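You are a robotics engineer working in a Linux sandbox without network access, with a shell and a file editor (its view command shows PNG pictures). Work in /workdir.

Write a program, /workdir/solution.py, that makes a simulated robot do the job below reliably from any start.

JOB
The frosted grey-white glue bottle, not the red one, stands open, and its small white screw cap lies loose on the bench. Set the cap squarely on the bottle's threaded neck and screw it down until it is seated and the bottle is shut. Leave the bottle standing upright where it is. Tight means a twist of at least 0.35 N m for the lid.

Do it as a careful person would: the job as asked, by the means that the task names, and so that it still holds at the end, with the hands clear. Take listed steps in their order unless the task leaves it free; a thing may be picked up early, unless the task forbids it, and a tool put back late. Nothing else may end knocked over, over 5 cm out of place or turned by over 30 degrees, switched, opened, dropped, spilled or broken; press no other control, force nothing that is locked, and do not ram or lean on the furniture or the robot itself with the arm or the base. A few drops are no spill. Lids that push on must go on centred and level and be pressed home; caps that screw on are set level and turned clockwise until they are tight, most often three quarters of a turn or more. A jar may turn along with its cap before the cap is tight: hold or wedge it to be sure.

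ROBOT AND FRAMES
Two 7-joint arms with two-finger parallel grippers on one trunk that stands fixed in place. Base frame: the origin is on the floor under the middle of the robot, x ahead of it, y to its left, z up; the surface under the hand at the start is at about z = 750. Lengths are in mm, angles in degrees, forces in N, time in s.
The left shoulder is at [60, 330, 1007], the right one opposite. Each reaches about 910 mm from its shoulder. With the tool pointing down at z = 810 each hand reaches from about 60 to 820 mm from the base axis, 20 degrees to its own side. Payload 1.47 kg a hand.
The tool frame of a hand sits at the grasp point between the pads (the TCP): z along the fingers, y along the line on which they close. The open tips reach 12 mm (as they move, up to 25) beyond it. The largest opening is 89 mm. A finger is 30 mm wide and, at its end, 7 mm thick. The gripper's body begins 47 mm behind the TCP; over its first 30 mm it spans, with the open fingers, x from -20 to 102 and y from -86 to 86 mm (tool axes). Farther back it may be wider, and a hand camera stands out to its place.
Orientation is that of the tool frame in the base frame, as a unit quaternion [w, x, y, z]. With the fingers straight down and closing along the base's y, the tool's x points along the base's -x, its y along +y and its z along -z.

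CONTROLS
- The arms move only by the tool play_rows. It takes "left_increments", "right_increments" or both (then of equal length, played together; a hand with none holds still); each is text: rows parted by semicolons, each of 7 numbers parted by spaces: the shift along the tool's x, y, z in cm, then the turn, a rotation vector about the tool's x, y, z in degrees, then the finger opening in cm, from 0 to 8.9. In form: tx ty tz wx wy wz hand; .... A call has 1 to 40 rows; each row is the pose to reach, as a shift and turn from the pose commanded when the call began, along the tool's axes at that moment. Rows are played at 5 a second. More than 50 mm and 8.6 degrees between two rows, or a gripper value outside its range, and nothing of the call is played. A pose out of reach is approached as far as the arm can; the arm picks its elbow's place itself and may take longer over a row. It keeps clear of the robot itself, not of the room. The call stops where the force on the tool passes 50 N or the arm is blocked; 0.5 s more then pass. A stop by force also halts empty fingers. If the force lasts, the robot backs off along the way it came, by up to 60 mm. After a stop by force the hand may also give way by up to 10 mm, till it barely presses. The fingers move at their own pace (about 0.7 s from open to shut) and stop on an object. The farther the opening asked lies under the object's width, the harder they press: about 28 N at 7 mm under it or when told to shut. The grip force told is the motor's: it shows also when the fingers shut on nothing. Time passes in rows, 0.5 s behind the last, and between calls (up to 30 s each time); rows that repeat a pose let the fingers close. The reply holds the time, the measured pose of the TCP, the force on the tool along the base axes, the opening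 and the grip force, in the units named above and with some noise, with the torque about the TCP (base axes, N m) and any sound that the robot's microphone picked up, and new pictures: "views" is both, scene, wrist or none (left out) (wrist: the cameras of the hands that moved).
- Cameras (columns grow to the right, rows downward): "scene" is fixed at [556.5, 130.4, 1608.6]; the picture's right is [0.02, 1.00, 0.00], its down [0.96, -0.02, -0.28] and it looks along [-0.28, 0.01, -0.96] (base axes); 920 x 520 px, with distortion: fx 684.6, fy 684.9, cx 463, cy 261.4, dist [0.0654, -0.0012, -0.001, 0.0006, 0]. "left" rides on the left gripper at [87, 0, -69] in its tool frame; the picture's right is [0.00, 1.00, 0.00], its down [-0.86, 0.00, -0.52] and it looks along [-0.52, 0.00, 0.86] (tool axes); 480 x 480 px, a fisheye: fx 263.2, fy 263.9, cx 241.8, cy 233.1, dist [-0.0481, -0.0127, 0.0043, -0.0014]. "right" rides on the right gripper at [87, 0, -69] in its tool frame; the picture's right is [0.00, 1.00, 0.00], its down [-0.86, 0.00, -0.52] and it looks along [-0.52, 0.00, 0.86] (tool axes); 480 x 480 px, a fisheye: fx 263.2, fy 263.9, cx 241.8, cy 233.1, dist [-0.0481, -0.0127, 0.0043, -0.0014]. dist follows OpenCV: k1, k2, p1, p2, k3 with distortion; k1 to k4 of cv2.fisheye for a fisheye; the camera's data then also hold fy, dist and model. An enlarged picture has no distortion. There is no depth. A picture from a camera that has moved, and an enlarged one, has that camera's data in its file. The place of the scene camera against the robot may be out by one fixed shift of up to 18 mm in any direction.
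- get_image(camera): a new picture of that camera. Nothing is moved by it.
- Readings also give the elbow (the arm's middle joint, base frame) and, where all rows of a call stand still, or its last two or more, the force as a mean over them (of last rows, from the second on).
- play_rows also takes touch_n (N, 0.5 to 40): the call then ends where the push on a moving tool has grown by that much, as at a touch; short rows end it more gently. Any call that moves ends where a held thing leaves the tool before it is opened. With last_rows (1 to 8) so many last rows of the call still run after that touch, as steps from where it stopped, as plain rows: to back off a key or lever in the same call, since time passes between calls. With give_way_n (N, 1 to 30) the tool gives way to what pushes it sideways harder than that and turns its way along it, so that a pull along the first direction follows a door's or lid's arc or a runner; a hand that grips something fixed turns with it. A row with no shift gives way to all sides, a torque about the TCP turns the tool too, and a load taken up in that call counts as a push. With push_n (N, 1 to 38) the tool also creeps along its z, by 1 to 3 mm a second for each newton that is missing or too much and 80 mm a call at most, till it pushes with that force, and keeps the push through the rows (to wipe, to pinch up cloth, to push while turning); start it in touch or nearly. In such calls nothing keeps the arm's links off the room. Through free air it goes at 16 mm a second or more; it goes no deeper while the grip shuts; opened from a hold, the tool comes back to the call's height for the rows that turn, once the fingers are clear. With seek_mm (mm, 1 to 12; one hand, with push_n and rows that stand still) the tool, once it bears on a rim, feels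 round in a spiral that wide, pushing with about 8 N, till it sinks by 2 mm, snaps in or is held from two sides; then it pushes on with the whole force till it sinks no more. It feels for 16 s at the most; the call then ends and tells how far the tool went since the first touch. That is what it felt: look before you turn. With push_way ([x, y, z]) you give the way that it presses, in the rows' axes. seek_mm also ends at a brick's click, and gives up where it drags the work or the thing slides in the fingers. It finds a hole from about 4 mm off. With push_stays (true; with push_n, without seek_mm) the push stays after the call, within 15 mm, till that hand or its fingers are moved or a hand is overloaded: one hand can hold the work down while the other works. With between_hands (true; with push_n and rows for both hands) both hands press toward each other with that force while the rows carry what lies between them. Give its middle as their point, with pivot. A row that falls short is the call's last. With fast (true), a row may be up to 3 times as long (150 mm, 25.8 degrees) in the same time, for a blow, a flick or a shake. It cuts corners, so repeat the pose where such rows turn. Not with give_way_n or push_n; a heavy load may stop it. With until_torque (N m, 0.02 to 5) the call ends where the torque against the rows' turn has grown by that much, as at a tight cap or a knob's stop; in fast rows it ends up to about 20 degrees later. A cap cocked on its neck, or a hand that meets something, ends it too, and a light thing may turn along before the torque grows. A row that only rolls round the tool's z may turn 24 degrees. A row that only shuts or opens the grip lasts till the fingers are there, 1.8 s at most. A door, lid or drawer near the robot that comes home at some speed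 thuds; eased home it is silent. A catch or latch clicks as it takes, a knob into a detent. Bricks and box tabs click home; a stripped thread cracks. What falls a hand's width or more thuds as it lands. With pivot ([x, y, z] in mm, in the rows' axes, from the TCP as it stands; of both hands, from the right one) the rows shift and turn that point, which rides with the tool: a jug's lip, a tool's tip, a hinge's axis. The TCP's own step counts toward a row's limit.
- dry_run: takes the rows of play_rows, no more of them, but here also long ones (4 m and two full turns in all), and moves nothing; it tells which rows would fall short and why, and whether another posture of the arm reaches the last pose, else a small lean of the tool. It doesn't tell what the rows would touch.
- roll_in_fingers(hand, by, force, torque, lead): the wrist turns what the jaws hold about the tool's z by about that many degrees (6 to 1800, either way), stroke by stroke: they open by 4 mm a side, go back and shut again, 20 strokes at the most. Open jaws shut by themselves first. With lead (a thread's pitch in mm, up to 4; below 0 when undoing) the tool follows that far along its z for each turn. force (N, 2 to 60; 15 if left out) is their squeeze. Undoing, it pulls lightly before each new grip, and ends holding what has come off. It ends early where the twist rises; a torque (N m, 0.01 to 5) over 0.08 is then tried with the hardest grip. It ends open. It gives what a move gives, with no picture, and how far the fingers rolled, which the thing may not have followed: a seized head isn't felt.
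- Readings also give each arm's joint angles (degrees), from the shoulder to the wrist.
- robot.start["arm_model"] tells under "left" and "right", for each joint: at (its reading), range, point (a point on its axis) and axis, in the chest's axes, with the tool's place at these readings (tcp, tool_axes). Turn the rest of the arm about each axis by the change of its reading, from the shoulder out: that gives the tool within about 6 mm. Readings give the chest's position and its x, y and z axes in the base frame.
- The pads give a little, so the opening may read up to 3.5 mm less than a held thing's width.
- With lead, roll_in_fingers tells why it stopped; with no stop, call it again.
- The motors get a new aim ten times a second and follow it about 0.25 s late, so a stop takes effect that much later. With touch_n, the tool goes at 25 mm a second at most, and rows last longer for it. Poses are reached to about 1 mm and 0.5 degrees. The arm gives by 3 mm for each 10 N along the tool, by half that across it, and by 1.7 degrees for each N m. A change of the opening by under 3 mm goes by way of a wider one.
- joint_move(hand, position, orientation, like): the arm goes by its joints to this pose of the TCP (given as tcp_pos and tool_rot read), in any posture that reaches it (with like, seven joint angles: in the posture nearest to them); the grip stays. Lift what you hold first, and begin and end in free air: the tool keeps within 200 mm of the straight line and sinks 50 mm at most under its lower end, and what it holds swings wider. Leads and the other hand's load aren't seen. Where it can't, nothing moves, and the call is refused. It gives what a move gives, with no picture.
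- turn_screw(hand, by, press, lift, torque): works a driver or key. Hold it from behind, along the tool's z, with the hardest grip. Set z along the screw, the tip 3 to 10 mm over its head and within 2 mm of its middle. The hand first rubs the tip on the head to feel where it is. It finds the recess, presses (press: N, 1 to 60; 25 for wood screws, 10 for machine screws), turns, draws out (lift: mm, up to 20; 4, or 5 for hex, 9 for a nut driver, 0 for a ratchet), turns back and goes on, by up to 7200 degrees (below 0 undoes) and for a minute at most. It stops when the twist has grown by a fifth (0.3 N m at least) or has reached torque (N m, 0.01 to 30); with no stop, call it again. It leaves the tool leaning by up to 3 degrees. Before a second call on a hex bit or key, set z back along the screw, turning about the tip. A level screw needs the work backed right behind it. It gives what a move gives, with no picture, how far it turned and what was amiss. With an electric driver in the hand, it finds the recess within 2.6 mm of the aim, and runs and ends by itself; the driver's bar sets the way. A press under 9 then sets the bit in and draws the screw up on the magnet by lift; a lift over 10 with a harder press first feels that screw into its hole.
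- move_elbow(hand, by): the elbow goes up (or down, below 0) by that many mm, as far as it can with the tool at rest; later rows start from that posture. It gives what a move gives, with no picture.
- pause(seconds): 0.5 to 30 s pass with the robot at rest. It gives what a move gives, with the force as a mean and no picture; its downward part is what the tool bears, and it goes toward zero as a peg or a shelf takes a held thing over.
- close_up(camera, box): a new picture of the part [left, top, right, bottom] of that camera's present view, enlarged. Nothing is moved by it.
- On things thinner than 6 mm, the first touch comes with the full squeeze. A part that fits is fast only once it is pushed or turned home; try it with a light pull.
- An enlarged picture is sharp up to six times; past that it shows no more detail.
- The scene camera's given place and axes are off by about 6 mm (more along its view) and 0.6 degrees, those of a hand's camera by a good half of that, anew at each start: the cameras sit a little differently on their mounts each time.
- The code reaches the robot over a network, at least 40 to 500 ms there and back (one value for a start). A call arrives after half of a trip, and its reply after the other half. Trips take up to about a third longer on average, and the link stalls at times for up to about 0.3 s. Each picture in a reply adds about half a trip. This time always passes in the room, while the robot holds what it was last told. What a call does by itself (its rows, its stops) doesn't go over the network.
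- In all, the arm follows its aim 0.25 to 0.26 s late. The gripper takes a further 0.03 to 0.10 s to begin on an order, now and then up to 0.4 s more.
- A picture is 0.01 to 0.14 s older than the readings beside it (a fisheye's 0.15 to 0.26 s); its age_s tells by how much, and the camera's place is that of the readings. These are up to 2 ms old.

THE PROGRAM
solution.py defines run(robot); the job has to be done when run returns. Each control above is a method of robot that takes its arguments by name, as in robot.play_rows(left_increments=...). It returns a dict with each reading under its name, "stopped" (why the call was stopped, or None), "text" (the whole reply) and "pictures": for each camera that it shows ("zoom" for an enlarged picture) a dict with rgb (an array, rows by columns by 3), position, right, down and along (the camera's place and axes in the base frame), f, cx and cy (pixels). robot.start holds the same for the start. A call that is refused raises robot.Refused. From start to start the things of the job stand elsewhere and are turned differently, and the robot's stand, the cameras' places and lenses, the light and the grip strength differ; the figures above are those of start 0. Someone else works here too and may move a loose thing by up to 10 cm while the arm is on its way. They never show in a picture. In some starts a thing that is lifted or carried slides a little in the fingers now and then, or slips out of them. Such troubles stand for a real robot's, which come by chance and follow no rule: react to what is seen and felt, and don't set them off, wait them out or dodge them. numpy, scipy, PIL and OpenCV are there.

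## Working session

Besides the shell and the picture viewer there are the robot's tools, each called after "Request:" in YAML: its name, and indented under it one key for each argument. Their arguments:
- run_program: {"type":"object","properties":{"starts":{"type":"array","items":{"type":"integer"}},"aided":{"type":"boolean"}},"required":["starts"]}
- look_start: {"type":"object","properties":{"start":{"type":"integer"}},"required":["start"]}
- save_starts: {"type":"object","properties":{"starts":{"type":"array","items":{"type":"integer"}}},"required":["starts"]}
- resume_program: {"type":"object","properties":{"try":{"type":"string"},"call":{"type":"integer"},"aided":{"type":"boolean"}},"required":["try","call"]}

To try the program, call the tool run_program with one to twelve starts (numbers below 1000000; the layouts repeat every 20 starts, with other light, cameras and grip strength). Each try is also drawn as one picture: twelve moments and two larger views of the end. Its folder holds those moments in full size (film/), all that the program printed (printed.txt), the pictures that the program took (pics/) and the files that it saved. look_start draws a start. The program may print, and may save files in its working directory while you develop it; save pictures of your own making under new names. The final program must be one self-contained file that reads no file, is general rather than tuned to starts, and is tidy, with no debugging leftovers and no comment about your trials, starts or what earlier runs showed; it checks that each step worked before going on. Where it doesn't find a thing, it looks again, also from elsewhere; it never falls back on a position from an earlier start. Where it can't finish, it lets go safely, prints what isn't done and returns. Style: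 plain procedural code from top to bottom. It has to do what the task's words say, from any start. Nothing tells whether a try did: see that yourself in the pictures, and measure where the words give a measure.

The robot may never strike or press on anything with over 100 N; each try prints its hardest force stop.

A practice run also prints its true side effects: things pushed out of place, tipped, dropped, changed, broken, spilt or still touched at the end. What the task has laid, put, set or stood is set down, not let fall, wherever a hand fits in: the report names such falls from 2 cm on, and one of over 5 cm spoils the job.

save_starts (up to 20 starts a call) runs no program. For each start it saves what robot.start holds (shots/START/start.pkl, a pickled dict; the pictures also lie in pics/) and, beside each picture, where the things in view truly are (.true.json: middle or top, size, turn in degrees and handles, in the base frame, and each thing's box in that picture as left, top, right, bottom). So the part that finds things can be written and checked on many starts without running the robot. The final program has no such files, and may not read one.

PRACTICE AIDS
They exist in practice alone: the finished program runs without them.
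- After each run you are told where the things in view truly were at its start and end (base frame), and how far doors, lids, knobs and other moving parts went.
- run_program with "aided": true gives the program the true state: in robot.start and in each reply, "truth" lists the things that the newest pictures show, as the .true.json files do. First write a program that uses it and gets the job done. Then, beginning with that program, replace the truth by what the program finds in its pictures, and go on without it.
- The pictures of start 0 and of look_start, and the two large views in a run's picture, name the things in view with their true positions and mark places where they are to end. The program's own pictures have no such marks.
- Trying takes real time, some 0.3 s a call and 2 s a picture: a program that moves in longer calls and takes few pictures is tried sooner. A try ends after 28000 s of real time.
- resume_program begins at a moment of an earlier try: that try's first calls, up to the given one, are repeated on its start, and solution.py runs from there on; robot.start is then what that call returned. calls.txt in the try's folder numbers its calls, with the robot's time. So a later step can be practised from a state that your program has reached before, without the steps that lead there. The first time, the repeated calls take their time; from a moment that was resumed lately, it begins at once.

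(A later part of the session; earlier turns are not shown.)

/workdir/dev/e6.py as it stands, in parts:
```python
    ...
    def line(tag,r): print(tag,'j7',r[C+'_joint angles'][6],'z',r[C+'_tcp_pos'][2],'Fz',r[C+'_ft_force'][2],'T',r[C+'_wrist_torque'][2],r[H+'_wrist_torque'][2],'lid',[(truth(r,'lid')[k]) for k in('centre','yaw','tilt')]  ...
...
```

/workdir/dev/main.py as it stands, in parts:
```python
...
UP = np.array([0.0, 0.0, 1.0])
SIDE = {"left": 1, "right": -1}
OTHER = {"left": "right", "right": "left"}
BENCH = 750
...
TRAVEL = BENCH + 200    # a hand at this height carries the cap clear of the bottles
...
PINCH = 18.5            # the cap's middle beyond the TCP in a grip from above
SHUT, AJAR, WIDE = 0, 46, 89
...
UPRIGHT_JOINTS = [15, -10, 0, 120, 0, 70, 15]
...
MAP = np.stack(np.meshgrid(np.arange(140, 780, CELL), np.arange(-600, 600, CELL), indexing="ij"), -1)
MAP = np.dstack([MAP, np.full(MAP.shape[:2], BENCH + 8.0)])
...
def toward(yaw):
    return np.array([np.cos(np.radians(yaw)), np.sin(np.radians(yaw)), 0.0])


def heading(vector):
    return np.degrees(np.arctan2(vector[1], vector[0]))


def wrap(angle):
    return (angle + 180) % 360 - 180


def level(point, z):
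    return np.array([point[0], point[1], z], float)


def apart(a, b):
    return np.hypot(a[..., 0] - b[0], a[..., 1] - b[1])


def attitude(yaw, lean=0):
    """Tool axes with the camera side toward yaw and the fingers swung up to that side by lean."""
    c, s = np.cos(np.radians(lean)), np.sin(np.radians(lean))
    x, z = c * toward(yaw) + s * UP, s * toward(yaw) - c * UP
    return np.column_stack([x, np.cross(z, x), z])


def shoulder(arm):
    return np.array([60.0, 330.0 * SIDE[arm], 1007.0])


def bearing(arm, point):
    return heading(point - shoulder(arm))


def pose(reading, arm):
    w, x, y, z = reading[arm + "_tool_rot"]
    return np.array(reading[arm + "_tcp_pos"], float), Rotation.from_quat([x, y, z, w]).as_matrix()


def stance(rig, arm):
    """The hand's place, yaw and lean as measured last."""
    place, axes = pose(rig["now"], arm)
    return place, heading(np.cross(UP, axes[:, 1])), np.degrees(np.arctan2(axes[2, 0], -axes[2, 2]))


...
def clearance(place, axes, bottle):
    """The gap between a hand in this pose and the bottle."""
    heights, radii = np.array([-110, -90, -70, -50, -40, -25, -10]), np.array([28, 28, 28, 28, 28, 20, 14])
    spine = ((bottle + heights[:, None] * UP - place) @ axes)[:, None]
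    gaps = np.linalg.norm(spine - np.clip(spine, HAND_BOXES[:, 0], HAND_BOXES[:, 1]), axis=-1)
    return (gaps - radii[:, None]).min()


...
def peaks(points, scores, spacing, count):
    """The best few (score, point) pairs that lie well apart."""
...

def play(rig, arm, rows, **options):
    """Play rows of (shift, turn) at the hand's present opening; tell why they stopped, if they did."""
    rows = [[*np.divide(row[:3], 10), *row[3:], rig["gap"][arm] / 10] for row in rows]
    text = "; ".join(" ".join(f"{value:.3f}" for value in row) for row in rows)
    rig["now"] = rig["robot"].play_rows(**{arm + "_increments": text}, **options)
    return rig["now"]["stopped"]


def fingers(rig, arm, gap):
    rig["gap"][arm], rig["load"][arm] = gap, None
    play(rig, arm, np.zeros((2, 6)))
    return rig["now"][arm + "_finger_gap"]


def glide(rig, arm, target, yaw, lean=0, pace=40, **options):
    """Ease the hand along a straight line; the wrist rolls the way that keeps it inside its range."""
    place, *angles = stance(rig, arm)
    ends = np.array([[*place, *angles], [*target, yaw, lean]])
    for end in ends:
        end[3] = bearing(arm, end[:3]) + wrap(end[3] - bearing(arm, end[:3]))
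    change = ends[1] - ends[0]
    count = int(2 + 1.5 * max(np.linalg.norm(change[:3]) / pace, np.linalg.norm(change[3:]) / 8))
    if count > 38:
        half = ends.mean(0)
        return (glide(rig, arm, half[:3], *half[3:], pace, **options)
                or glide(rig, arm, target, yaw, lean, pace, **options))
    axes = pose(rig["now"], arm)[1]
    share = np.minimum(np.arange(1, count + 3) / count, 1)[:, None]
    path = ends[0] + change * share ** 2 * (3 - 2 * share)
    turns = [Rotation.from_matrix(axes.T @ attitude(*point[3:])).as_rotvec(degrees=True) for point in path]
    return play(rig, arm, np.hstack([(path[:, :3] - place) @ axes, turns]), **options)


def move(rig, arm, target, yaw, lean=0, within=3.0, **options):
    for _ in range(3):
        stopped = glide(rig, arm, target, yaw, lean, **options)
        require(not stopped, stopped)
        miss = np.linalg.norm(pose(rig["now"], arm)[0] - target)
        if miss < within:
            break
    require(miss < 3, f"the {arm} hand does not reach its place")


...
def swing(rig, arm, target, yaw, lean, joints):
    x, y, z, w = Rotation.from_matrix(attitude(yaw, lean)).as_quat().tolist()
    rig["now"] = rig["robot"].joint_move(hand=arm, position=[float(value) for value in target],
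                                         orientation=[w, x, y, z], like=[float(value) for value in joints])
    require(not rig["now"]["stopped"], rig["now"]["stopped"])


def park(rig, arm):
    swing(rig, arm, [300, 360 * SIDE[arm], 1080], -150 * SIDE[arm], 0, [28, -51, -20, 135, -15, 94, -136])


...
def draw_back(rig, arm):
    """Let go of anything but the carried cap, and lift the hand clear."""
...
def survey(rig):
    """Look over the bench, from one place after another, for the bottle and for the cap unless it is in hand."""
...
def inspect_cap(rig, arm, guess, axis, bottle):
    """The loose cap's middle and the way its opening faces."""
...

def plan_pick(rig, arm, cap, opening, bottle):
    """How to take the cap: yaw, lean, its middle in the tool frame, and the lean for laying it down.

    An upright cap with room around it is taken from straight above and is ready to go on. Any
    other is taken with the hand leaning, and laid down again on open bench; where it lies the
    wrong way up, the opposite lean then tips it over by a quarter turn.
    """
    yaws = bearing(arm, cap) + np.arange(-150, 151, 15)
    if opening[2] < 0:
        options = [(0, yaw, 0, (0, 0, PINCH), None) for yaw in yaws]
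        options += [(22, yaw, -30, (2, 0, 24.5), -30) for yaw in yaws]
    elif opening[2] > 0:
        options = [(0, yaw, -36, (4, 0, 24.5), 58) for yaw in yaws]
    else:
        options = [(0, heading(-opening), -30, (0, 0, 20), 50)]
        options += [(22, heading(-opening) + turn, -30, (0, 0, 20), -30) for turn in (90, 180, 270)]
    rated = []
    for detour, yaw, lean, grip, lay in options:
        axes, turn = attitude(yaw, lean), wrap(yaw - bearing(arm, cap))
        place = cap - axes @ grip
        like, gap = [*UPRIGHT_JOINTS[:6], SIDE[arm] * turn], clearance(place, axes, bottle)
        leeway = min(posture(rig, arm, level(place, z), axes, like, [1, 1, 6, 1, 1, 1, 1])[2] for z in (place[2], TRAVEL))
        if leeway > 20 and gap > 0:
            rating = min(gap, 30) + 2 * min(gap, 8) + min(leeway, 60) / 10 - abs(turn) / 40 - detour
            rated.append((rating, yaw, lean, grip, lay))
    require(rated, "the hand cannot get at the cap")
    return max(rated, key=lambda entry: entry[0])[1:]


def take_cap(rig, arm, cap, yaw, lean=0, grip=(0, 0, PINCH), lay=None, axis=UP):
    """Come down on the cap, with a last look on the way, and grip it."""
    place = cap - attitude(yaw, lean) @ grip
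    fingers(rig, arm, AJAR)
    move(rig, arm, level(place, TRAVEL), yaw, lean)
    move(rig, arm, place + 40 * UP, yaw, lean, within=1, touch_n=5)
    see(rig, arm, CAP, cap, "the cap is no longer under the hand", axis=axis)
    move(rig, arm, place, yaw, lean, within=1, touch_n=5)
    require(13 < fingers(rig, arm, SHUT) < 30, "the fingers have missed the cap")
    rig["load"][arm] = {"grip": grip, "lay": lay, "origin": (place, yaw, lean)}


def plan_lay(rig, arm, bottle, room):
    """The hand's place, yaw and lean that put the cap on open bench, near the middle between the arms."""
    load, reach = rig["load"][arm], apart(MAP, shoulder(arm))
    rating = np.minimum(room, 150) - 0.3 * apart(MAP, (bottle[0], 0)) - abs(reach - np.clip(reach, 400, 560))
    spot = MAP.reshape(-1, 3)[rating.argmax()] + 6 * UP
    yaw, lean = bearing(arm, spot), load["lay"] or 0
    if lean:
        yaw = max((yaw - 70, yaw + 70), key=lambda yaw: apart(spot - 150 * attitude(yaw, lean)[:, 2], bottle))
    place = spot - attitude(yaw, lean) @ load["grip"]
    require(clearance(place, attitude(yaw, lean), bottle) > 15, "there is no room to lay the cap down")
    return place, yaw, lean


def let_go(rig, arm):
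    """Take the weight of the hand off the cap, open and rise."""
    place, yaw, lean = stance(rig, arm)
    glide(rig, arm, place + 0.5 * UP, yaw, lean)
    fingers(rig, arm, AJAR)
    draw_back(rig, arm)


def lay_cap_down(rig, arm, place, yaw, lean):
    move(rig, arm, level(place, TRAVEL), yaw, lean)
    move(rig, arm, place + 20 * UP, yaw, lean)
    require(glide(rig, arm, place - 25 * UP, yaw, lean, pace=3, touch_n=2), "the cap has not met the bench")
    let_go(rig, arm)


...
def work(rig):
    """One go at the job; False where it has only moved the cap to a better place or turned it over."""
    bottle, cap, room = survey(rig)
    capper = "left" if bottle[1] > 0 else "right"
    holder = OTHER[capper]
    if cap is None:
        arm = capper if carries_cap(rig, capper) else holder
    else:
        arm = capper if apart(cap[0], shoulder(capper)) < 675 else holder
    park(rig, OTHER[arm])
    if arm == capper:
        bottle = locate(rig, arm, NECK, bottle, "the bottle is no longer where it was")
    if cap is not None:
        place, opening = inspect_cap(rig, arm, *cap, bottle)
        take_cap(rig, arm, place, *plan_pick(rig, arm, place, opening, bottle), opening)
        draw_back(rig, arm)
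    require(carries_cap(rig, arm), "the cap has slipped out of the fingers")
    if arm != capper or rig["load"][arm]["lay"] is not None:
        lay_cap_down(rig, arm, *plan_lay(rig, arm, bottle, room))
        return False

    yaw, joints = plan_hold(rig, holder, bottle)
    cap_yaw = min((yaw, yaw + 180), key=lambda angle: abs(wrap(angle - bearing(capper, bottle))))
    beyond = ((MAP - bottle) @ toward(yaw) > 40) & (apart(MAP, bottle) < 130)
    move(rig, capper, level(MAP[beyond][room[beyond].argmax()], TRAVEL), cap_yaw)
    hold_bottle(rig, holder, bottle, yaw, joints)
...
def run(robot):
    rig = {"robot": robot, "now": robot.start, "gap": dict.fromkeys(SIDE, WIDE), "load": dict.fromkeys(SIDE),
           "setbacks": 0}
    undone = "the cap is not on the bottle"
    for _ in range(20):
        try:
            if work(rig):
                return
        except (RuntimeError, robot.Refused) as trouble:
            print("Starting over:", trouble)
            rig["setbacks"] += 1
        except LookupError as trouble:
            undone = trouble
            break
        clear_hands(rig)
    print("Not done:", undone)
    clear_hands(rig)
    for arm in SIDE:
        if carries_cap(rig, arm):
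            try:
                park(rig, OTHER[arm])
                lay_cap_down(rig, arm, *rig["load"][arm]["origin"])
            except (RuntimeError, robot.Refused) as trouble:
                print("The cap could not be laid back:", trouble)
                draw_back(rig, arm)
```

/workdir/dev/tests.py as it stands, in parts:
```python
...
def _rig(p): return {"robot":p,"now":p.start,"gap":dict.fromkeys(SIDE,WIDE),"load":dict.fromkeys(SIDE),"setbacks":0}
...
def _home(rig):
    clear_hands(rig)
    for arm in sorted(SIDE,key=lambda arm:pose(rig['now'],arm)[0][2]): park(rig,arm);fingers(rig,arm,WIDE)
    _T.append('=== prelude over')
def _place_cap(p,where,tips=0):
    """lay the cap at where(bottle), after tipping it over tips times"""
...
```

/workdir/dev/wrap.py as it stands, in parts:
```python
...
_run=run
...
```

```bash
cd /workdir/dev; cp main.py main_v3.py; python3 - <<'EOF'
s=open('main.py').read()
def rep(a,b):
    global s
    assert s.count(a)==1,a
    s=s.replace(a,b)
def between(a,b,new):
    global s
    i,j=s.index(a),s.index(b); assert i<j
    s=s[:i]+new+s[j:]
between('def play(rig','def fingers(rig','''def increments(rig, arm, rows):
    """Rows of (shift, turn) at the hand's present opening, as the robot takes them."""
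    rows = [[*np.divide(row[:3], 10), *row[3:], rig["gap"][arm] / 10] for row in rows]
    return {arm + "_increments": "; ".join(" ".join(f"{value:.3f}" for value in row) for row in rows)}


def play(rig, arm, rows, **options):
    """Play the rows; tell why they stopped, if they did."""
    rig["now"] = rig["robot"].play_rows(**increments(rig, arm, rows), **options)
    return rig["now"]["stopped"]


''')
between('def glide(rig','def move(rig','''def line_to(rig, arm, target, yaw, lean):
    """The ends of a move as (x, y, z, yaw, lean); the wrist rolls the way that keeps it inside its range."""
    place, *angles = stance(rig, arm)
    ends = np.array([[*place, *angles], [*target, yaw, lean]])
    for end in ends:
        end[3] = bearing(arm, end[:3]) + wrap(end[3] - bearing(arm, end[:3]))
    return ends


def rows_along(rig, arm, path):
    place, axes = pose(rig["now"], arm)
    turns = [Rotation.from_matrix(axes.T @ attitude(*point[3:])).as_rotvec(degrees=True) for point in path]
    return np.hstack([(path[:, :3] - place) @ axes, turns])


def reaches(rig, arm, target, yaw, lean):
    """Whether the hand could travel over the target, with height to spare, and come down to it."""
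    ends = line_to(rig, arm, level(target, TRAVEL + 20), yaw, lean)
    path = np.vstack([np.linspace(*ends, 20), np.linspace(ends[1], [*target, *ends[1, 3:]], 6)])
    return "short" not in rig["robot"].dry_run(**increments(rig, arm, rows_along(rig, arm, path)))["text"]


def glide(rig, arm, target, yaw, lean=0, pace=40, **options):
    """Ease the hand along a straight line."""
    ends = line_to(rig, arm, target, yaw, lean)
    change = ends[1] - ends[0]
    count = int(2 + 1.5 * max(np.linalg.norm(change[:3]) / pace, np.linalg.norm(change[3:]) / 8))
    if count > 38:
        half = ends.mean(0)
        return (glide(rig, arm, half[:3], *half[3:], pace, **options)
                or glide(rig, arm, target, yaw, lean, pace, **options))
    share = np.minimum(np.arange(1, count + 3) / count, 1)[:, None]
    return play(rig, arm, rows_along(rig, arm, ends[0] + change * share ** 2 * (3 - 2 * share)), **options)


''')
between('    yaws = bearing(arm, cap) + np.arange','def take_cap','''    yaws = bearing(arm, cap) + np.arange(-150, 151, 15)
    if opening[2] < 0:
        options = [(0, yaw, 0, (0, 0, PINCH), None) for yaw in yaws]
        options += [(22, yaw, -30, (2, 0, 24.5), -30) for yaw in yaws]
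    elif opening[2] > 0:
        options = [(0, yaw, -36, (4, 0, 24.5), 58) for yaw in yaws]
        options += [(22, yaw, 0, (0, 0, PINCH), 0) for yaw in yaws]
    else:
        yaws = heading(-opening) + np.arange(0, 360, 90)
        options = [(0, yaws[0], -30, (0, 0, 20), 50)]
        options += [(22, yaw, lean, (0, 0, 20), lean) for yaw in yaws for lean in (0, -30)]
    rated = []
    for detour, yaw, lean, grip, lay in options:
        place = cap - attitude(yaw, lean) @ grip
        gap, turn = clearance(place, attitude(yaw, lean), bottle), wrap(yaw - bearing(arm, cap))
        if gap > 0:
            rated.append((min(gap, 30) + 2 * min(gap, 8) - abs(turn) / 40 - detour, place, yaw, lean, grip, lay))
    for _, place, yaw, lean, grip, lay in sorted(rated, key=lambda entry: -entry[0]):
        if reaches(rig, arm, place, yaw, lean):
            return yaw, lean, grip, lay
    raise RuntimeError(f"the {arm} hand cannot get at the cap")


''')
between('def plan_lay','def let_go','''def plan_lay(rig, arm, bottle, room):
    """The hand's place, yaw and lean that put the cap on open bench, near the middle between the arms."""
    load, reach = rig["load"][arm], apart(MAP, shoulder(arm))
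    rating = np.minimum(room, 150) - 0.3 * apart(MAP, (bottle[0], 0)) - 2 * abs(reach - np.clip(reach, 420, 540))
    lean = load["lay"] or 0
    for _, spot in peaks(MAP.reshape(-1, 3) + 6 * UP, rating.ravel(), 50, 4):
        yaws = bearing(arm, spot) + np.array([-70, 70])
        for yaw in sorted(yaws, key=lambda yaw: -apart(spot - 150 * attitude(yaw, lean)[:, 2], bottle)):
            place = spot - attitude(yaw, lean) @ load["grip"]
            if clearance(place, attitude(yaw, lean), bottle) > 15 and reaches(rig, arm, place, yaw, lean):
                return place, yaw, lean
    raise RuntimeError("there is no room to lay the cap down")


''')
rep('''    else:
        arm = capper if apart(cap[0], shoulder(capper)) < 675 else holder
    park(rig, OTHER[arm])
''','''    else:
        arm = choose_picker(rig, capper, cap[0])
        rig["misses"] += 1
    park(rig, OTHER[arm])
''')
rep('''        take_cap(rig, arm, place, *plan_pick(rig, arm, place, opening, bottle), opening)
        draw_back(rig, arm)
''','''        take_cap(rig, arm, place, *plan_pick(rig, arm, place, opening, bottle), opening)
        rig["misses"] = 0
        draw_back(rig, arm)
''')
rep('''def plan_pick(rig''','''def choose_picker(rig, capper, cap):
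    """The arm to fetch the cap: the capper if it can, and the other in turn where one keeps missing it."""
    arms = [arm for arm in (capper, OTHER[capper]) if apart(cap, shoulder(arm)) < 675 and SIDE[arm] * cap[1] > -160]
    return arms[rig["misses"] // 2 % len(arms)] if arms else "left" if cap[1] > 0 else "right"


def plan_pick(rig''')
rep('''           "setbacks": 0}''','''           "setbacks": 0, "misses": 0}''')
rep('''    An upright cap with room around it is taken from straight above and is ready to go on. Any
    other is taken with the hand leaning, and laid down again on open bench; where it lies the
    wrong way up, the opposite lean then tips it over by a quarter turn.
''','''    An upright cap with room around it is taken from straight above and is ready to go on. Any
    other is laid down again on open bench. One that lies the wrong way up is taken with the hand
    leaning, where that can be done; the opposite lean then tips it over by a quarter turn.
''')
open('main.py','w').write(s)
EOF
awk 'length>120{print FNR": "length}' main.py; cat tests.py | head -120
```

```text
# ---------- development scenarios (chosen by start number // 1000)
import os as _os, re as _re
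_START=int(_re.search(r'start(\d+)',_os.getcwd()).group(1)) if _re.search(r'start(\d+)',_os.getcwd()) else -1
_SC=_START//1000
def _rig(p): return {"robot":p,"now":p.start,"gap":dict.fromkeys(SIDE,WIDE),"load":dict.fromkeys(SIDE),"setbacks":0}
def _drop(rig,arm):
    load=rig['load'][arm];fingers(rig,arm,40);fingers(rig,arm,SHUT);rig['load'][arm]=load;_T.append('=== dropped')
def _before(name,fn,count=1):
    g=globals()[name];n=[0]
    def h(*a,**k):
        n[0]+=1
        if n[0]==count: fn(*a)
        return g(*a,**k)
    globals()[name]=h
def _true(rig,what):
    for arm in SIDE:
        for t in rig['robot'].get_image(camera=arm)['truth']:
            if what=='bottle' and t['name']=='glue bottle': return np.array(t['centre'],float)
            if what=='cap' and t['name']=='lid' and t['centre'][2]<800: return np.array(t['centre'],float)
def _home(rig):
    clear_hands(rig)
    for arm in sorted(SIDE,key=lambda arm:pose(rig['now'],arm)[0][2]): park(rig,arm);fingers(rig,arm,WIDE)
    _T.append('=== prelude over')
def _place_cap(p,where,tips=0):
    """lay the cap at where(bottle), after tipping it over tips times"""
    rig=_rig(p)
    for i in range(max(tips,1)):
        bottle,cap,room=survey(rig);spot=where(bottle) if i==max(tips,1)-1 else cap[0]
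        arm='left' if spot[1]>-20 else 'right';park(rig,OTHER[arm])
        place,opening=inspect_cap(rig,arm,*cap,bottle);_T.append(f'=== opening {opening}')
        if tips==0:
            yaw=heading(spot-bottle);grip=(0,0,PINCH);lean=0;lay=0;yaw2=yaw
        else:
            yaw=bearing(arm,place) if i==0 else heading(opening);lean=-36;grip=(4,0,24.5) if i==0 else (0,0,20);lay=58;yaw2=bearing(arm,spot)+70*np.sign(wrap(heading(bottle-spot)-bearing(arm,spot)))
        take_cap(rig,arm,place,yaw,lean,grip,lay,opening);draw_back(rig,arm)
        lay_cap_down(rig,arm,level(spot,BENCH+14)-attitude(yaw2,lay)@grip,yaw2,lay)
    _home(rig)
def _place_bottle(p,xy):
    rig=_rig(p);bottle,cap,room=survey(rig);arm='left' if bottle[1]+xy[1]>0 else 'right';park(rig,OTHER[arm])
    bottle=locate(rig,arm,NECK,bottle,'x');yaw=bearing(arm,bottle);fingers(rig,arm,AJAR)
    move(rig,arm,level(bottle,TRAVEL),yaw);move(rig,arm,bottle+11*UP,yaw,within=1);fingers(rig,arm,SHUT)
    move(rig,arm,bottle+45*UP,yaw);to=level(xy,MOUTH);move(rig,arm,to+45*UP,yaw,pace=15)
    glide(rig,arm,to+0*UP,yaw,pace=3,touch_n=2);let_go(rig,arm);_home(rig)
def _test(p):
    print('scenario',_SC)
    if _SC==1: _before('plan_hold',lambda rig,arm,*a:_drop(rig,OTHER[arm]))
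    if _SC==2: _before('set_cap',lambda rig,arm,*a:_drop(rig,arm))
    if _SC==3: _before('set_cap',lambda rig,arm,bottle,neck,yaw:(move(rig,arm,level(bottle,TRAVEL)+6*toward(_START*37),yaw),_drop(rig,arm)))
    if _SC==4: _place_cap(p,lambda b:np.array([480,-60,0.]),1)
    if _SC==5: _place_cap(p,lambda b:np.array([480,-60,0.]),2)
    if _SC==6: _place_cap(p,lambda b:b+(48 if _START%1000<100 else 43)*toward(_START*37%200-100))
    if _SC==7: _place_cap(p,lambda b:np.array([500,-300*np.sign(b[1]),0.]))
    if _SC==8:
        g=screw_cap;n=[0]
        def h(rig,arm,cap,run_in):
            t=g(rig,arm,cap,run_in);n[0]+=1
            if n[0]==1: unscrew_cap(rig,arm,cap-3*UP,bearing(arm,cap));return 0
            return t
        globals()['screw_cap']=h
    def lie(name,fn):
        g=globals()[name];n=[0]
        def h(*a,**k):
            r=g(*a,**k);n[0]+=1
            return fn(r) if n[0]==1 else r
        globals()[name]=h
    d=toward(_START*53)
    if _SC==10: lie('survey',lambda r:(r[0]+30*d,(r[1][0]+60*d,r[1][1]),r[2]))
    if _SC==11: lie('locate',lambda r:r+70*d)
    if _SC==12: lie('inspect_cap',lambda r:(r[0]+30*d,r[1]))
    if _SC==13: lie('inspect_cap',lambda r:(r[0]+11*d,r[1]))
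    if _SC==14: lie('locate',lambda r:r+14*d)
    if _SC==15:
        def boom(*a): raise LookupError('staged')
        _before('cap_bottle',boom)
    if _SC==16: lie('locate',lambda r:r+26*d)
    if _SC==17:
        g2=set_cap;n2=[0]
        def h2(rig,arm,bottle,neck,yaw):
            n2[0]+=1
            return g2(rig,arm,bottle,neck+(9*toward(yaw+90) if n2[0]<4 else 0),yaw)
        globals()['set_cap']=h2
    if _SC>=100: _place_bottle(p,[(270,-200),(560,-260),(600,100),(450,420),(270,330),(395,-20),(330,-280),(620,-100),(560,400),(300,400)][_SC-100])
    _run(p)
```

```bash
cd /workdir/dev; cat > t_dry.py <<'EOF'

def run(robot):
    rig = {"robot": robot, "now": robot.start, "gap": dict.fromkeys(SIDE, WIDE), "load": dict.fromkeys(SIDE), "setbacks": 0,"misses":0}
    bottle,cap,room=survey(rig)
    capper='left' if bottle[1]>0 else 'right';s=SIDE[capper]
    out=open('dry.txt','w');first=True
    for x,y in [(300,330),(280,200),(300,-100),(330,-250),(430,-200),(350,-150),(488,-121),(560,-100),(600,-50),(620,50),(600,330),(500,300),(450,100),(400,-50)]:
        cap=np.array([x,y*s,758.])
        if apart(cap,bottle)<50: continue
        arm=choose_picker(rig,capper,cap);line=[]
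        for j,op in enumerate([-UP,UP]+[toward(bearing(arm,cap)+a) for a in (0,60,120,180,240,300)]):
            try:
                for a in sorted(SIDE, key=lambda a: SIDE[a] * pose(rig["now"], a)[0][1]):
                    if a==arm or j==0: swing(rig,a,[420,230*SIDE[a],1060],0,0,UPRIGHT_JOINTS)
                if j==0: park(rig,OTHER[arm])
                mid=bearing(arm,cap);yw=heading(bottle-cap)+90 if op[2] else heading(op);f=np.clip((yw-mid)%180,35,145)
                stage='look'
                move(rig,arm,level(cap,TRAVEL),mid+f-180);move(rig,arm,level(cap,TRAVEL),mid+f)
                stage='pick'
                yaw,lean,grip,lay=plan_pick(rig,arm,cap,op,bottle)
                place=cap-attitude(yaw,lean)@grip
                move(rig,arm,level(place,TRAVEL),yaw,lean)
                err=abs(stance(rig,arm)[2]-lean)+abs(wrap(stance(rig,arm)[1]-yaw))
                stage='lay'
                rig['load'][arm]={'grip':grip,'lay':lay}
                p,y2,l2=plan_lay(rig,arm,bottle,room)
                move(rig,arm,level(p,TRAVEL),y2,l2)
                err+=abs(stance(rig,arm)[2]-l2)+abs(wrap(stance(rig,arm)[1]-y2))
                line.append(f'{wrap(yaw-mid):.0f}/{lean}/{lay}>{wrap(y2-bearing(arm,p)):.0f}'+(f'!{err:.0f}' if err>4 else ''))
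            except (RuntimeError,robot.Refused) as e: line.append(f'[{stage}: {str(e)[-22:]}]')
            rig['load'][arm]=None
        print(arm,x,y*s,int(apart(cap,shoulder(arm))),*line,'lay',p[:2].round(),file=out)
    print(robot.dry_run(left_increments='0 0 -1 0 0 0 4'))
EOF
cat main.py t_dry.py > ../solution.py
```

```text
(no output)
```

Request:
run_program:
  starts: [119,106]
  aided: true

```text
start 119: the program ran to its end; ended at 3407 s after 937 calls; force stops 0; side effects: none; picture: runs/025_start119/film.png
truly, at the start (base frame, mm): glue bottle middle [263.0, 72.0, 811.0], turned 170.0 degrees; lid middle [420.0, -70.0, 758.0], turned 90.0 degrees; lid middle [650.0, 150.0, 878.0], turned 46.0 degrees; glue remover bottle middle [650.0, 150.0, 816.0], turned 46.0 degrees; bag of spare wheels middle [592.0, 282.0, 754.0]; glue-stained reject hull middle [693.0, -34.0, 767.0], turned 152.0 degrees; frosted plastic cup middle [609.0, 383.0, 793.0], turned 90.0 degrees; domed cream lid middle [666.0, 291.0, 779.0], turned 90.0 degrees; hand cream pot middle [666.0, 291.0, 759.0], turned 90.0 degrees; tank hull middle [710.0, 5.0, 759.0], turned 151.0 degrees; hair tie middle [667.0, 294.0, 752.0]; dial middle [560.0, -510.0, 798.0], turned to 0.0 degrees (shut 0.0, open 355.0)
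truly, at the end (base frame, mm): glue bottle middle [263.0, 72.0, 811.0], turned 170.0 degrees; lid middle [420.0, -70.0, 758.0], turned 90.0 degrees; lid middle [650.0, 150.0, 878.0], turned 46.0 degrees; glue-stained reject hull middle [693.0, -34.0, 767.0], turned 152.0 degrees; glue remover bottle middle [650.0, 150.0, 816.0], turned 46.0 degrees; tank hull middle [710.0, 5.0, 759.0], turned 151.0 degrees; dial middle [560.0, -510.0, 798.0], turned to 0.0 degrees (shut 0.0, open 355.0); drying fan middle [396.0, -712.0, 949.0], turned 117.0 degrees; curing timer middle [560.0, -510.0, 767.0], turned 100.0 degrees
truly, parts that move: dial turns from 0 (shut) to 355 (open) degrees: 0 at the start, 0 to 0 on the way, 0 at the end; drying fan vanes turns from 0 (shut) to 180 (open) degrees: 0 at the start, 0 to 0 on the way, 0 at the end
{'stopped': None, 'text': 'every row is in reach', 'every row is in reach': '', 'truth': [{'name': 'glue bottle', 'centre': [263.0, 72.0, 811.0], 'size': [55.0, 55.0, 123.0], 'yaw': 170.0, 'tilt': 0, 'foot_top_z': [750.0, 873.0]}, {'name': 'lid', 'centre': [420.0, -70.0, 758.0], 'size': [28.0, 28.0, 16.0], 'yaw': 90.0, 'tilt': 0, 'foot_top_z': [750.0, 766.0]}, {'name': 'drying fan vanes', 'centre': [433.0, -693.0, 1015.0], 'moves': 'turns', 'axis': [-0.89, -0.45, 0.0], 'pivot': [409.0, -705.0, 1015.0], 'now': 0.0, 'shut_open': [0.0, 180.0]}, {'name': 'lid', 'centre': [650.0, 150.0, 878.0], 'size': [28.0, 28.0, 16.0], 'yaw': 46.0, 'tilt': 0, 'foot_top_z': [870.0, 886.0]}, {'name': 'glue-stained reject hull', 'centre': [693.0, -34.0, 767.0], 'size': [100.0, 41.0, 18.0], 'yaw': 152.0, 'tilt': 27, 'foot_top_z': [750.0, 784.0]}, {'name': 'glue remover bottle', 'centre': [650.0, 150.0, 816.0], 'size': [47.0, 47.0, 133.0], 'yaw': 46.0, 'tilt':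 0, 'foot_top_z': [750.0, 883.0]}, {'name': 'tank hull', 'centre': [710.0, 5.0, 759.0], 'size': [100.0, 41.0, 18.0], 'yaw': 151.0, 'tilt': 0, 'foot_top_z': [750.0, 768.0]}, {'name': 'dial', 'centre': [560.0, -510.0, 798.0], 'moves': 'turns', 'axis': [0.0, 0.0, -1.0], 'pivot': [560.0, -510.0, 789.0], 'now': 0.0, 'shut_open': [0.0, 355.0]}, {'name': 'drying fan', 'centre': [396.0, -712.0, 949.0], 'size': [268.0, 220.0, 399.0], 'yaw': 117.0, 'tilt': 0, 'foot_top_z': [750.0, 1149.0], 'handles': [[400.0, -710.0, 887.0]]}, {'name': 'curing timer', 'centre': [560.0, -510.0, 767.0], 'size': [62.0, 62.0, 34.0], 'yaw': 100.0, 'tilt': 0, 'foot_top_z': [750.0, 784.0]}], 'pictures': {}}

start 106: the program ran to its end; ended at 2997 s after 937 calls; force stops 0; side effects: none; picture: runs/025_start106/film.png
truly, at the start (base frame, mm): glue bottle middle [471.0, -176.0, 811.0], turned -106.0 degrees; lid middle [470.0, -70.0, 758.0], turned 90.0 degrees; lid middle [700.0, 150.0, 878.0], turned 46.0 degrees; glue remover bottle middle [700.0, 150.0, 816.0], turned 46.0 degrees; drying fan vanes middle [483.0, -693.0, 1015.0], turned to 0.0 degrees (shut 0.0, open 180.0)
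truly, at the end (base frame, mm): glue bottle middle [471.0, -176.0, 811.0], turned -106.0 degrees; lid middle [470.0, -70.0, 758.0], turned 90.0 degrees; lid middle [700.0, 150.0, 878.0], turned 46.0 degrees; glue remover bottle middle [700.0, 150.0, 816.0], turned 46.0 degrees; bag of spare wheels middle [642.0, 282.0, 754.0]; glue-stained reject hull middle [743.0, -34.0, 767.0], turned 152.0 degrees; tank hull middle [760.0, 5.0, 759.0], turned 151.0 degrees; domed cream lid middle [716.0, 291.0, 779.0], turned 90.0 degrees; hand cream pot middle [716.0, 291.0, 759.0], turned 90.0 degrees
truly, parts that move: drying fan vanes turns from 0 (shut) to 180 (open) degrees: 0 at the start, 0 to 0 on the way, 0 at the end; dial turns from 0 (shut) to 355 (open) degrees: 0 at the start, 0 to 0 on the way, 0 at the end; drying fan speed dial turns from 0 (shut) to 120 (open) degrees: 0 at the start, 0 to 0 on the way, 0 at the end
{'stopped': None, 'text': 'every row is in reach', 'every row is in reach': '', 'truth': [{'name': 'glue bottle', 'centre': [471.0, -176.0, 811.0], 'size': [55.0, 55.0, 123.0], 'yaw': -106.0, 'tilt': 0, 'foot_top_z': [750.0, 873.0]}, {'name': 'lid', 'centre': [470.0, -70.0, 758.0], 'size': [28.0, 28.0, 16.0], 'yaw': 90.0, 'tilt': 0, 'foot_top_z': [750.0, 766.0]}, {'name': 'lid', 'centre': [700.0, 150.0, 878.0], 'size': [28.0, 28.0, 16.0], 'yaw': 46.0, 'tilt': 0, 'foot_top_z': [870.0, 886.0]}, {'name': 'glue remover bottle', 'centre': [700.0, 150.0, 816.0], 'size': [47.0, 47.0, 133.0], 'yaw': 46.0, 'tilt': 0, 'foot_top_z': [750.0, 883.0]}, {'name': 'bag of spare wheels', 'centre': [642.0, 282.0, 754.0], 'corners': [[592.0, 252.0, 750.0], [682.0, 242.0, 750.0], [689.0, 312.0, 750.0], [600.0, 322.0, 750.0]], 'top_z': 759.0}, {'name': 'glue-stained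 reject hull', 'centre': [743.0, -34.0, 767.0], 'size': [100.0, 41.0, 18.0], 'yaw': 152.0, 'tilt': 27, 'foot_top_z': [750.0, 784.0]}, {'name': 'tank hull', 'centre': [760.0, 5.0, 759.0], 'size': [100.0, 41.0, 18.0], 'yaw': 151.0, 'tilt': 0, 'foot_top_z': [750.0, 768.0]}, {'name': 'domed cream lid', 'centre': [716.0, 291.0, 779.0], 'size': [61.0, 58.0, 19.0], 'yaw': 90.0, 'tilt': 0, 'foot_top_z': [769.0, 788.0]}, {'name': 'hand cream pot', 'centre': [716.0, 291.0, 759.0], 'size': [61.0, 61.0, 19.0], 'yaw': 90.0, 'tilt': 0, 'foot_top_z': [750.0, 769.0]}], 'pictures': {}}
```

```bash
cd /workdir; cat runs/025_*/dry.txt
```

```text
right 300 -330 240 0/0/None>-70 0/-36/58>-72 0/0/0>-70 -120/-30/50>-72 -60/-30/50>-72 0/-30/50>-72 60/-30/50>-72 120/-30/50>-72 lay [453.  31.]
right 280 -200 255 0/0/None>-70 0/-36/58>-72 0/0/0>-70 -30/0/0>-70 30/0/0>-70 0/-30/50>-72 60/-30/50>-72 120/-30/50>-72 lay [453.  31.]
right 300 100 492 0/0/None>-70 0/-36/58>-72 [lay: om to lay the cap down] -120/-30/50>-72 -60/-30/50>-72 0/-30/50>-72 60/-30/50>-72 [lay: om to lay the cap down] lay [453.  31.]
left 330 250 281 0/0/None>-70 0/-36/58>-72 0/0/0>-70 -120/-30/50>-72 -60/-30/50>-72 0/-30/50>-72 60/-30/50>-72 120/-30/50>72 lay [459.  16.]
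left 430 200 392 0/0/None>-70 0/-36/58>-72 -180/-30/50>-72 -120/-30/50>-72 -60/-30/50>-72 0/-30/50>-72 60/-30/50>-72 120/-30/50>72 lay [459.  16.]
right 350 150 560 0/0/None>-70 90/-36/58>-72 [lay: om to lay the cap down] -120/-30/50>-72 30/0/0>-70 0/0/0>-70 60/-30/50>-72 [lay: om to lay the cap down] lay [453.  31.]
right 488 121 621 0/0/None>-70 75/-36/58>-72 [lay: om to lay the cap down] -120/-30/50>-72 30/0/0>-70 0/0/0>-70 -30/0/0>-70 [lay: om to lay the cap down] lay [466.  24.]
right 560 100 659 0/0/None>-70 90/-36/58>-72 0/0/0>-70 -30/0/0>-70 30/0/0>-70 0/0/0>-70 -30/0/0>-70 [lay: om to lay the cap down] lay [466.  24.]
right 600 50 660 0/0/None>-70 90/-36/58>-72 0/0/0>-70 -30/0/0>-70 30/0/0>-70 0/0/0>-70 -30/0/0>-70 120/-30/50>-72 lay [412.  60.]
right 620 -50 626 0/0/None>-70 75/-36/58>-72 -180/-30/50>-72 -30/0/0>-70 30/0/0>-70 0/0/0>-70 -30/0/0>-70 120/-30/50>-72 lay [453.  31.]
right 600 -330 540 0/0/None>-70 -30/-36/58>-72 [lay: om to lay the cap down] -120/-30/50>-72 -60/-30/50>-72 0/-30/50>-72 60/-30/50>-72 120/-30/50>-72 lay [453.  31.]
right 500 -300 441 0/0/None>-70 0/-36/58>-72 [lay: om to lay the cap down] -120/-30/50>-72 -60/-30/50>-72 0/-30/50>-72 -30/-30/-30>69 30/0/0>-70 lay [466.  24.]
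right 450 -100 452 60/-30/-30>69 60/-36/58>-72 90/-30/-30>69 60/-30/-30>69 30/-30/-30>69 90/-30/-30>69 60/-30/50>-72 120/-30/50>-72 lay [453.  31.]
right 400 50 509 0/0/None>-70 0/-36/58>-72 -180/-30/50>-72 -30/0/0>-70 30/0/0>-70 0/-30/50>-72 60/-30/50>-72 [lay: om to lay the cap down] lay [453.  31.]
left 300 330 240 0/0/None>-70 0/-36/58>72 0/0/0>-70 -120/-30/50>72 -60/-30/50>72 0/-30/50>72 60/-30/50>72 120/-30/50>72 lay [359. -90.]
left 280 200 255 0/0/None>-70 0/-36/58>72 0/0/0>-70 -120/-30/50>72 30/0/0>-70 0/-30/50>72 60/-30/50>72 120/-30/50>72 lay [359. -90.]
left 300 -100 492 0/0/None>-70 0/-36/58>72 0/0/0>-70 -120/-30/50>-72 -60/-30/50>72 0/-30/50>72 60/-30/50>72 120/-30/50>72 lay [359. -90.]
right 330 -250 281 0/0/None>-70 0/-36/58>73 0/0/0>-70 [lay: om to lay the cap down] 30/0/0>-70 0/-30/50>72 60/-30/50>72 120/-30/50>72 lay [397. -87.]
right 430 -200 392 0/0/None>-70 0/-36/58>73 [lay: om to lay the cap down] -30/0/0>-70 -60/-30/50>72 0/-30/50>72 60/-30/50>72 120/-30/50>72 lay [397. -87.]
left 350 -150 560 0/0/None>-70 45/-36/58>72 0/0/0>-70 -120/-30/50>-72 30/0/0>-70 0/0/0>-70 60/-30/50>72 120/-30/50>72 lay [359. -90.]
left 488 -121 621 0/0/None>-70 75/-36/58>72 [lay: om to lay the cap down] -120/-30/50>-72 30/0/0>-70 0/0/0>-70 -30/0/0>-70 120/-30/50>72 lay [359. -90.]
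left 560 -100 659 0/0/None>-70 90/-36/58>72 0/0/0>-70 -30/0/0>-70 30/0/0>-70 0/0/0>-70 -30/0/0>-70 120/-30/50>72 lay [359. -90.]
left 600 -50 660 0/0/None>-70 90/-36/58>72 0/0/0>-70 -30/0/0>-70 30/0/0>-70 0/0/0>-70 -30/0/0>-70 120/-30/50>72 lay [359. -90.]
left 620 50 626 0/0/None>-70 75/-36/58>72 -180/-30/50>-72 -30/0/0>-70 30/0/0>-70 0/0/0>-70 -30/0/0>-70 120/-30/50>72 lay [359. -90.]
left 600 330 540 0/0/None>-70 -30/-36/58>72 [lay: om to lay the cap down] -120/-30/50>72 -60/-30/50>72 0/-30/50>72 60/-30/50>72 120/-30/50>72 lay [359. -90.]
left 500 300 441 0/0/None>-70 0/-36/58>72 [lay: om to lay the cap down] -120/-30/50>72 -60/-30/50>72 0/-30/50>72 60/-30/50>72 120/-30/50>72 lay [359. -90.]
left 450 100 452 0/0/None>-70 0/-36/58>72 0/0/0>-70 -120/-30/50>72 -60/-30/50>72 0/-30/50>72 60/-30/50>72 120/-30/50>72 lay [359. -90.]
left 400 -50 509 0/0/None>-70 0/-36/58>72 0/0/0>-70 -30/0/0>-70 -60/-30/50>72 0/-30/50>72 60/-30/50>72 120/-30/50>72 lay [359. -90.]
```

```bash
cd /workdir/dev; python3 - <<'EOF'
s=open('main.py').read()
def rep(a,b):
    global s
    assert s.count(a)==1,a
    s=s.replace(a,b)
rep("        if gap > 0:\n","        if gap > 0 and abs(turn) < 151:\n")
open('main.py','w').write(s)
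s=open('tests.py').read()
rep('"setbacks":0}','"setbacks":0,"misses":0}')
rep("def _place_bottle(p,xy):",'''def _put(p,x,y,tips,turn):
    _place_cap(p,lambda b:np.array([480,-60,0.]),tips) if tips else None
    rig=_rig(p);rig['now']=p.pause(seconds=0.5);bottle,cap,room=survey(rig);capper='left' if bottle[1]>0 else 'right'
    spot=np.array([x,y*SIDE[capper],0.]);arm='left' if spot[1]>0 else 'right';park(rig,OTHER[arm])
    place,opening=inspect_cap(rig,arm,*cap,bottle);_T.append(f'=== opening {opening}')
    d=0 if opening[2] else bearing(choose_picker(rig,capper,spot),spot)+turn-heading(opening)
    y0=min((heading(opening)+90*k for k in range(4)),key=lambda y:max(abs(wrap(y-bearing(arm,place))),abs(wrap(y+d-bearing(arm,spot)))))
    take_cap(rig,arm,place,y0,0,(0,0,19),0,opening);draw_back(rig,arm)
    lay_cap_down(rig,arm,level(spot,BENCH+33),y0+d,0)
    _home(rig)
def _place_bottle(p,xy):''')
rep("    if _SC>=100:","""    if _SC>=200: _put(p,*[(488,-121,2,0),(560,-100,1,0),(330,-250,2,0),(500,300,1,0),(488,-121,1,300),(300,-100,2,0),(560,-100,1,60),(350,-150,1,300),(600,-50,2,0),(430,-200,1,240)][_SC-200])
    elif _SC>=100:""")
rep("    _run(p)","    p.start=dict(p.start,**{k:v for k,v in p.pause(seconds=0.5).items() if k.endswith('joint angles')}) if 0 else p.start\n    _run(p)")
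s=s.replace("    p.start=dict(p.start,**{k:v for k,v in p.pause(seconds=0.5).items() if k.endswith('joint angles')}) if 0 else p.start\n","")
open('tests.py','w').write(s)
EOF
cat main.py wrap.py tests.py > ../solution.py
```

```text
(no output)
```

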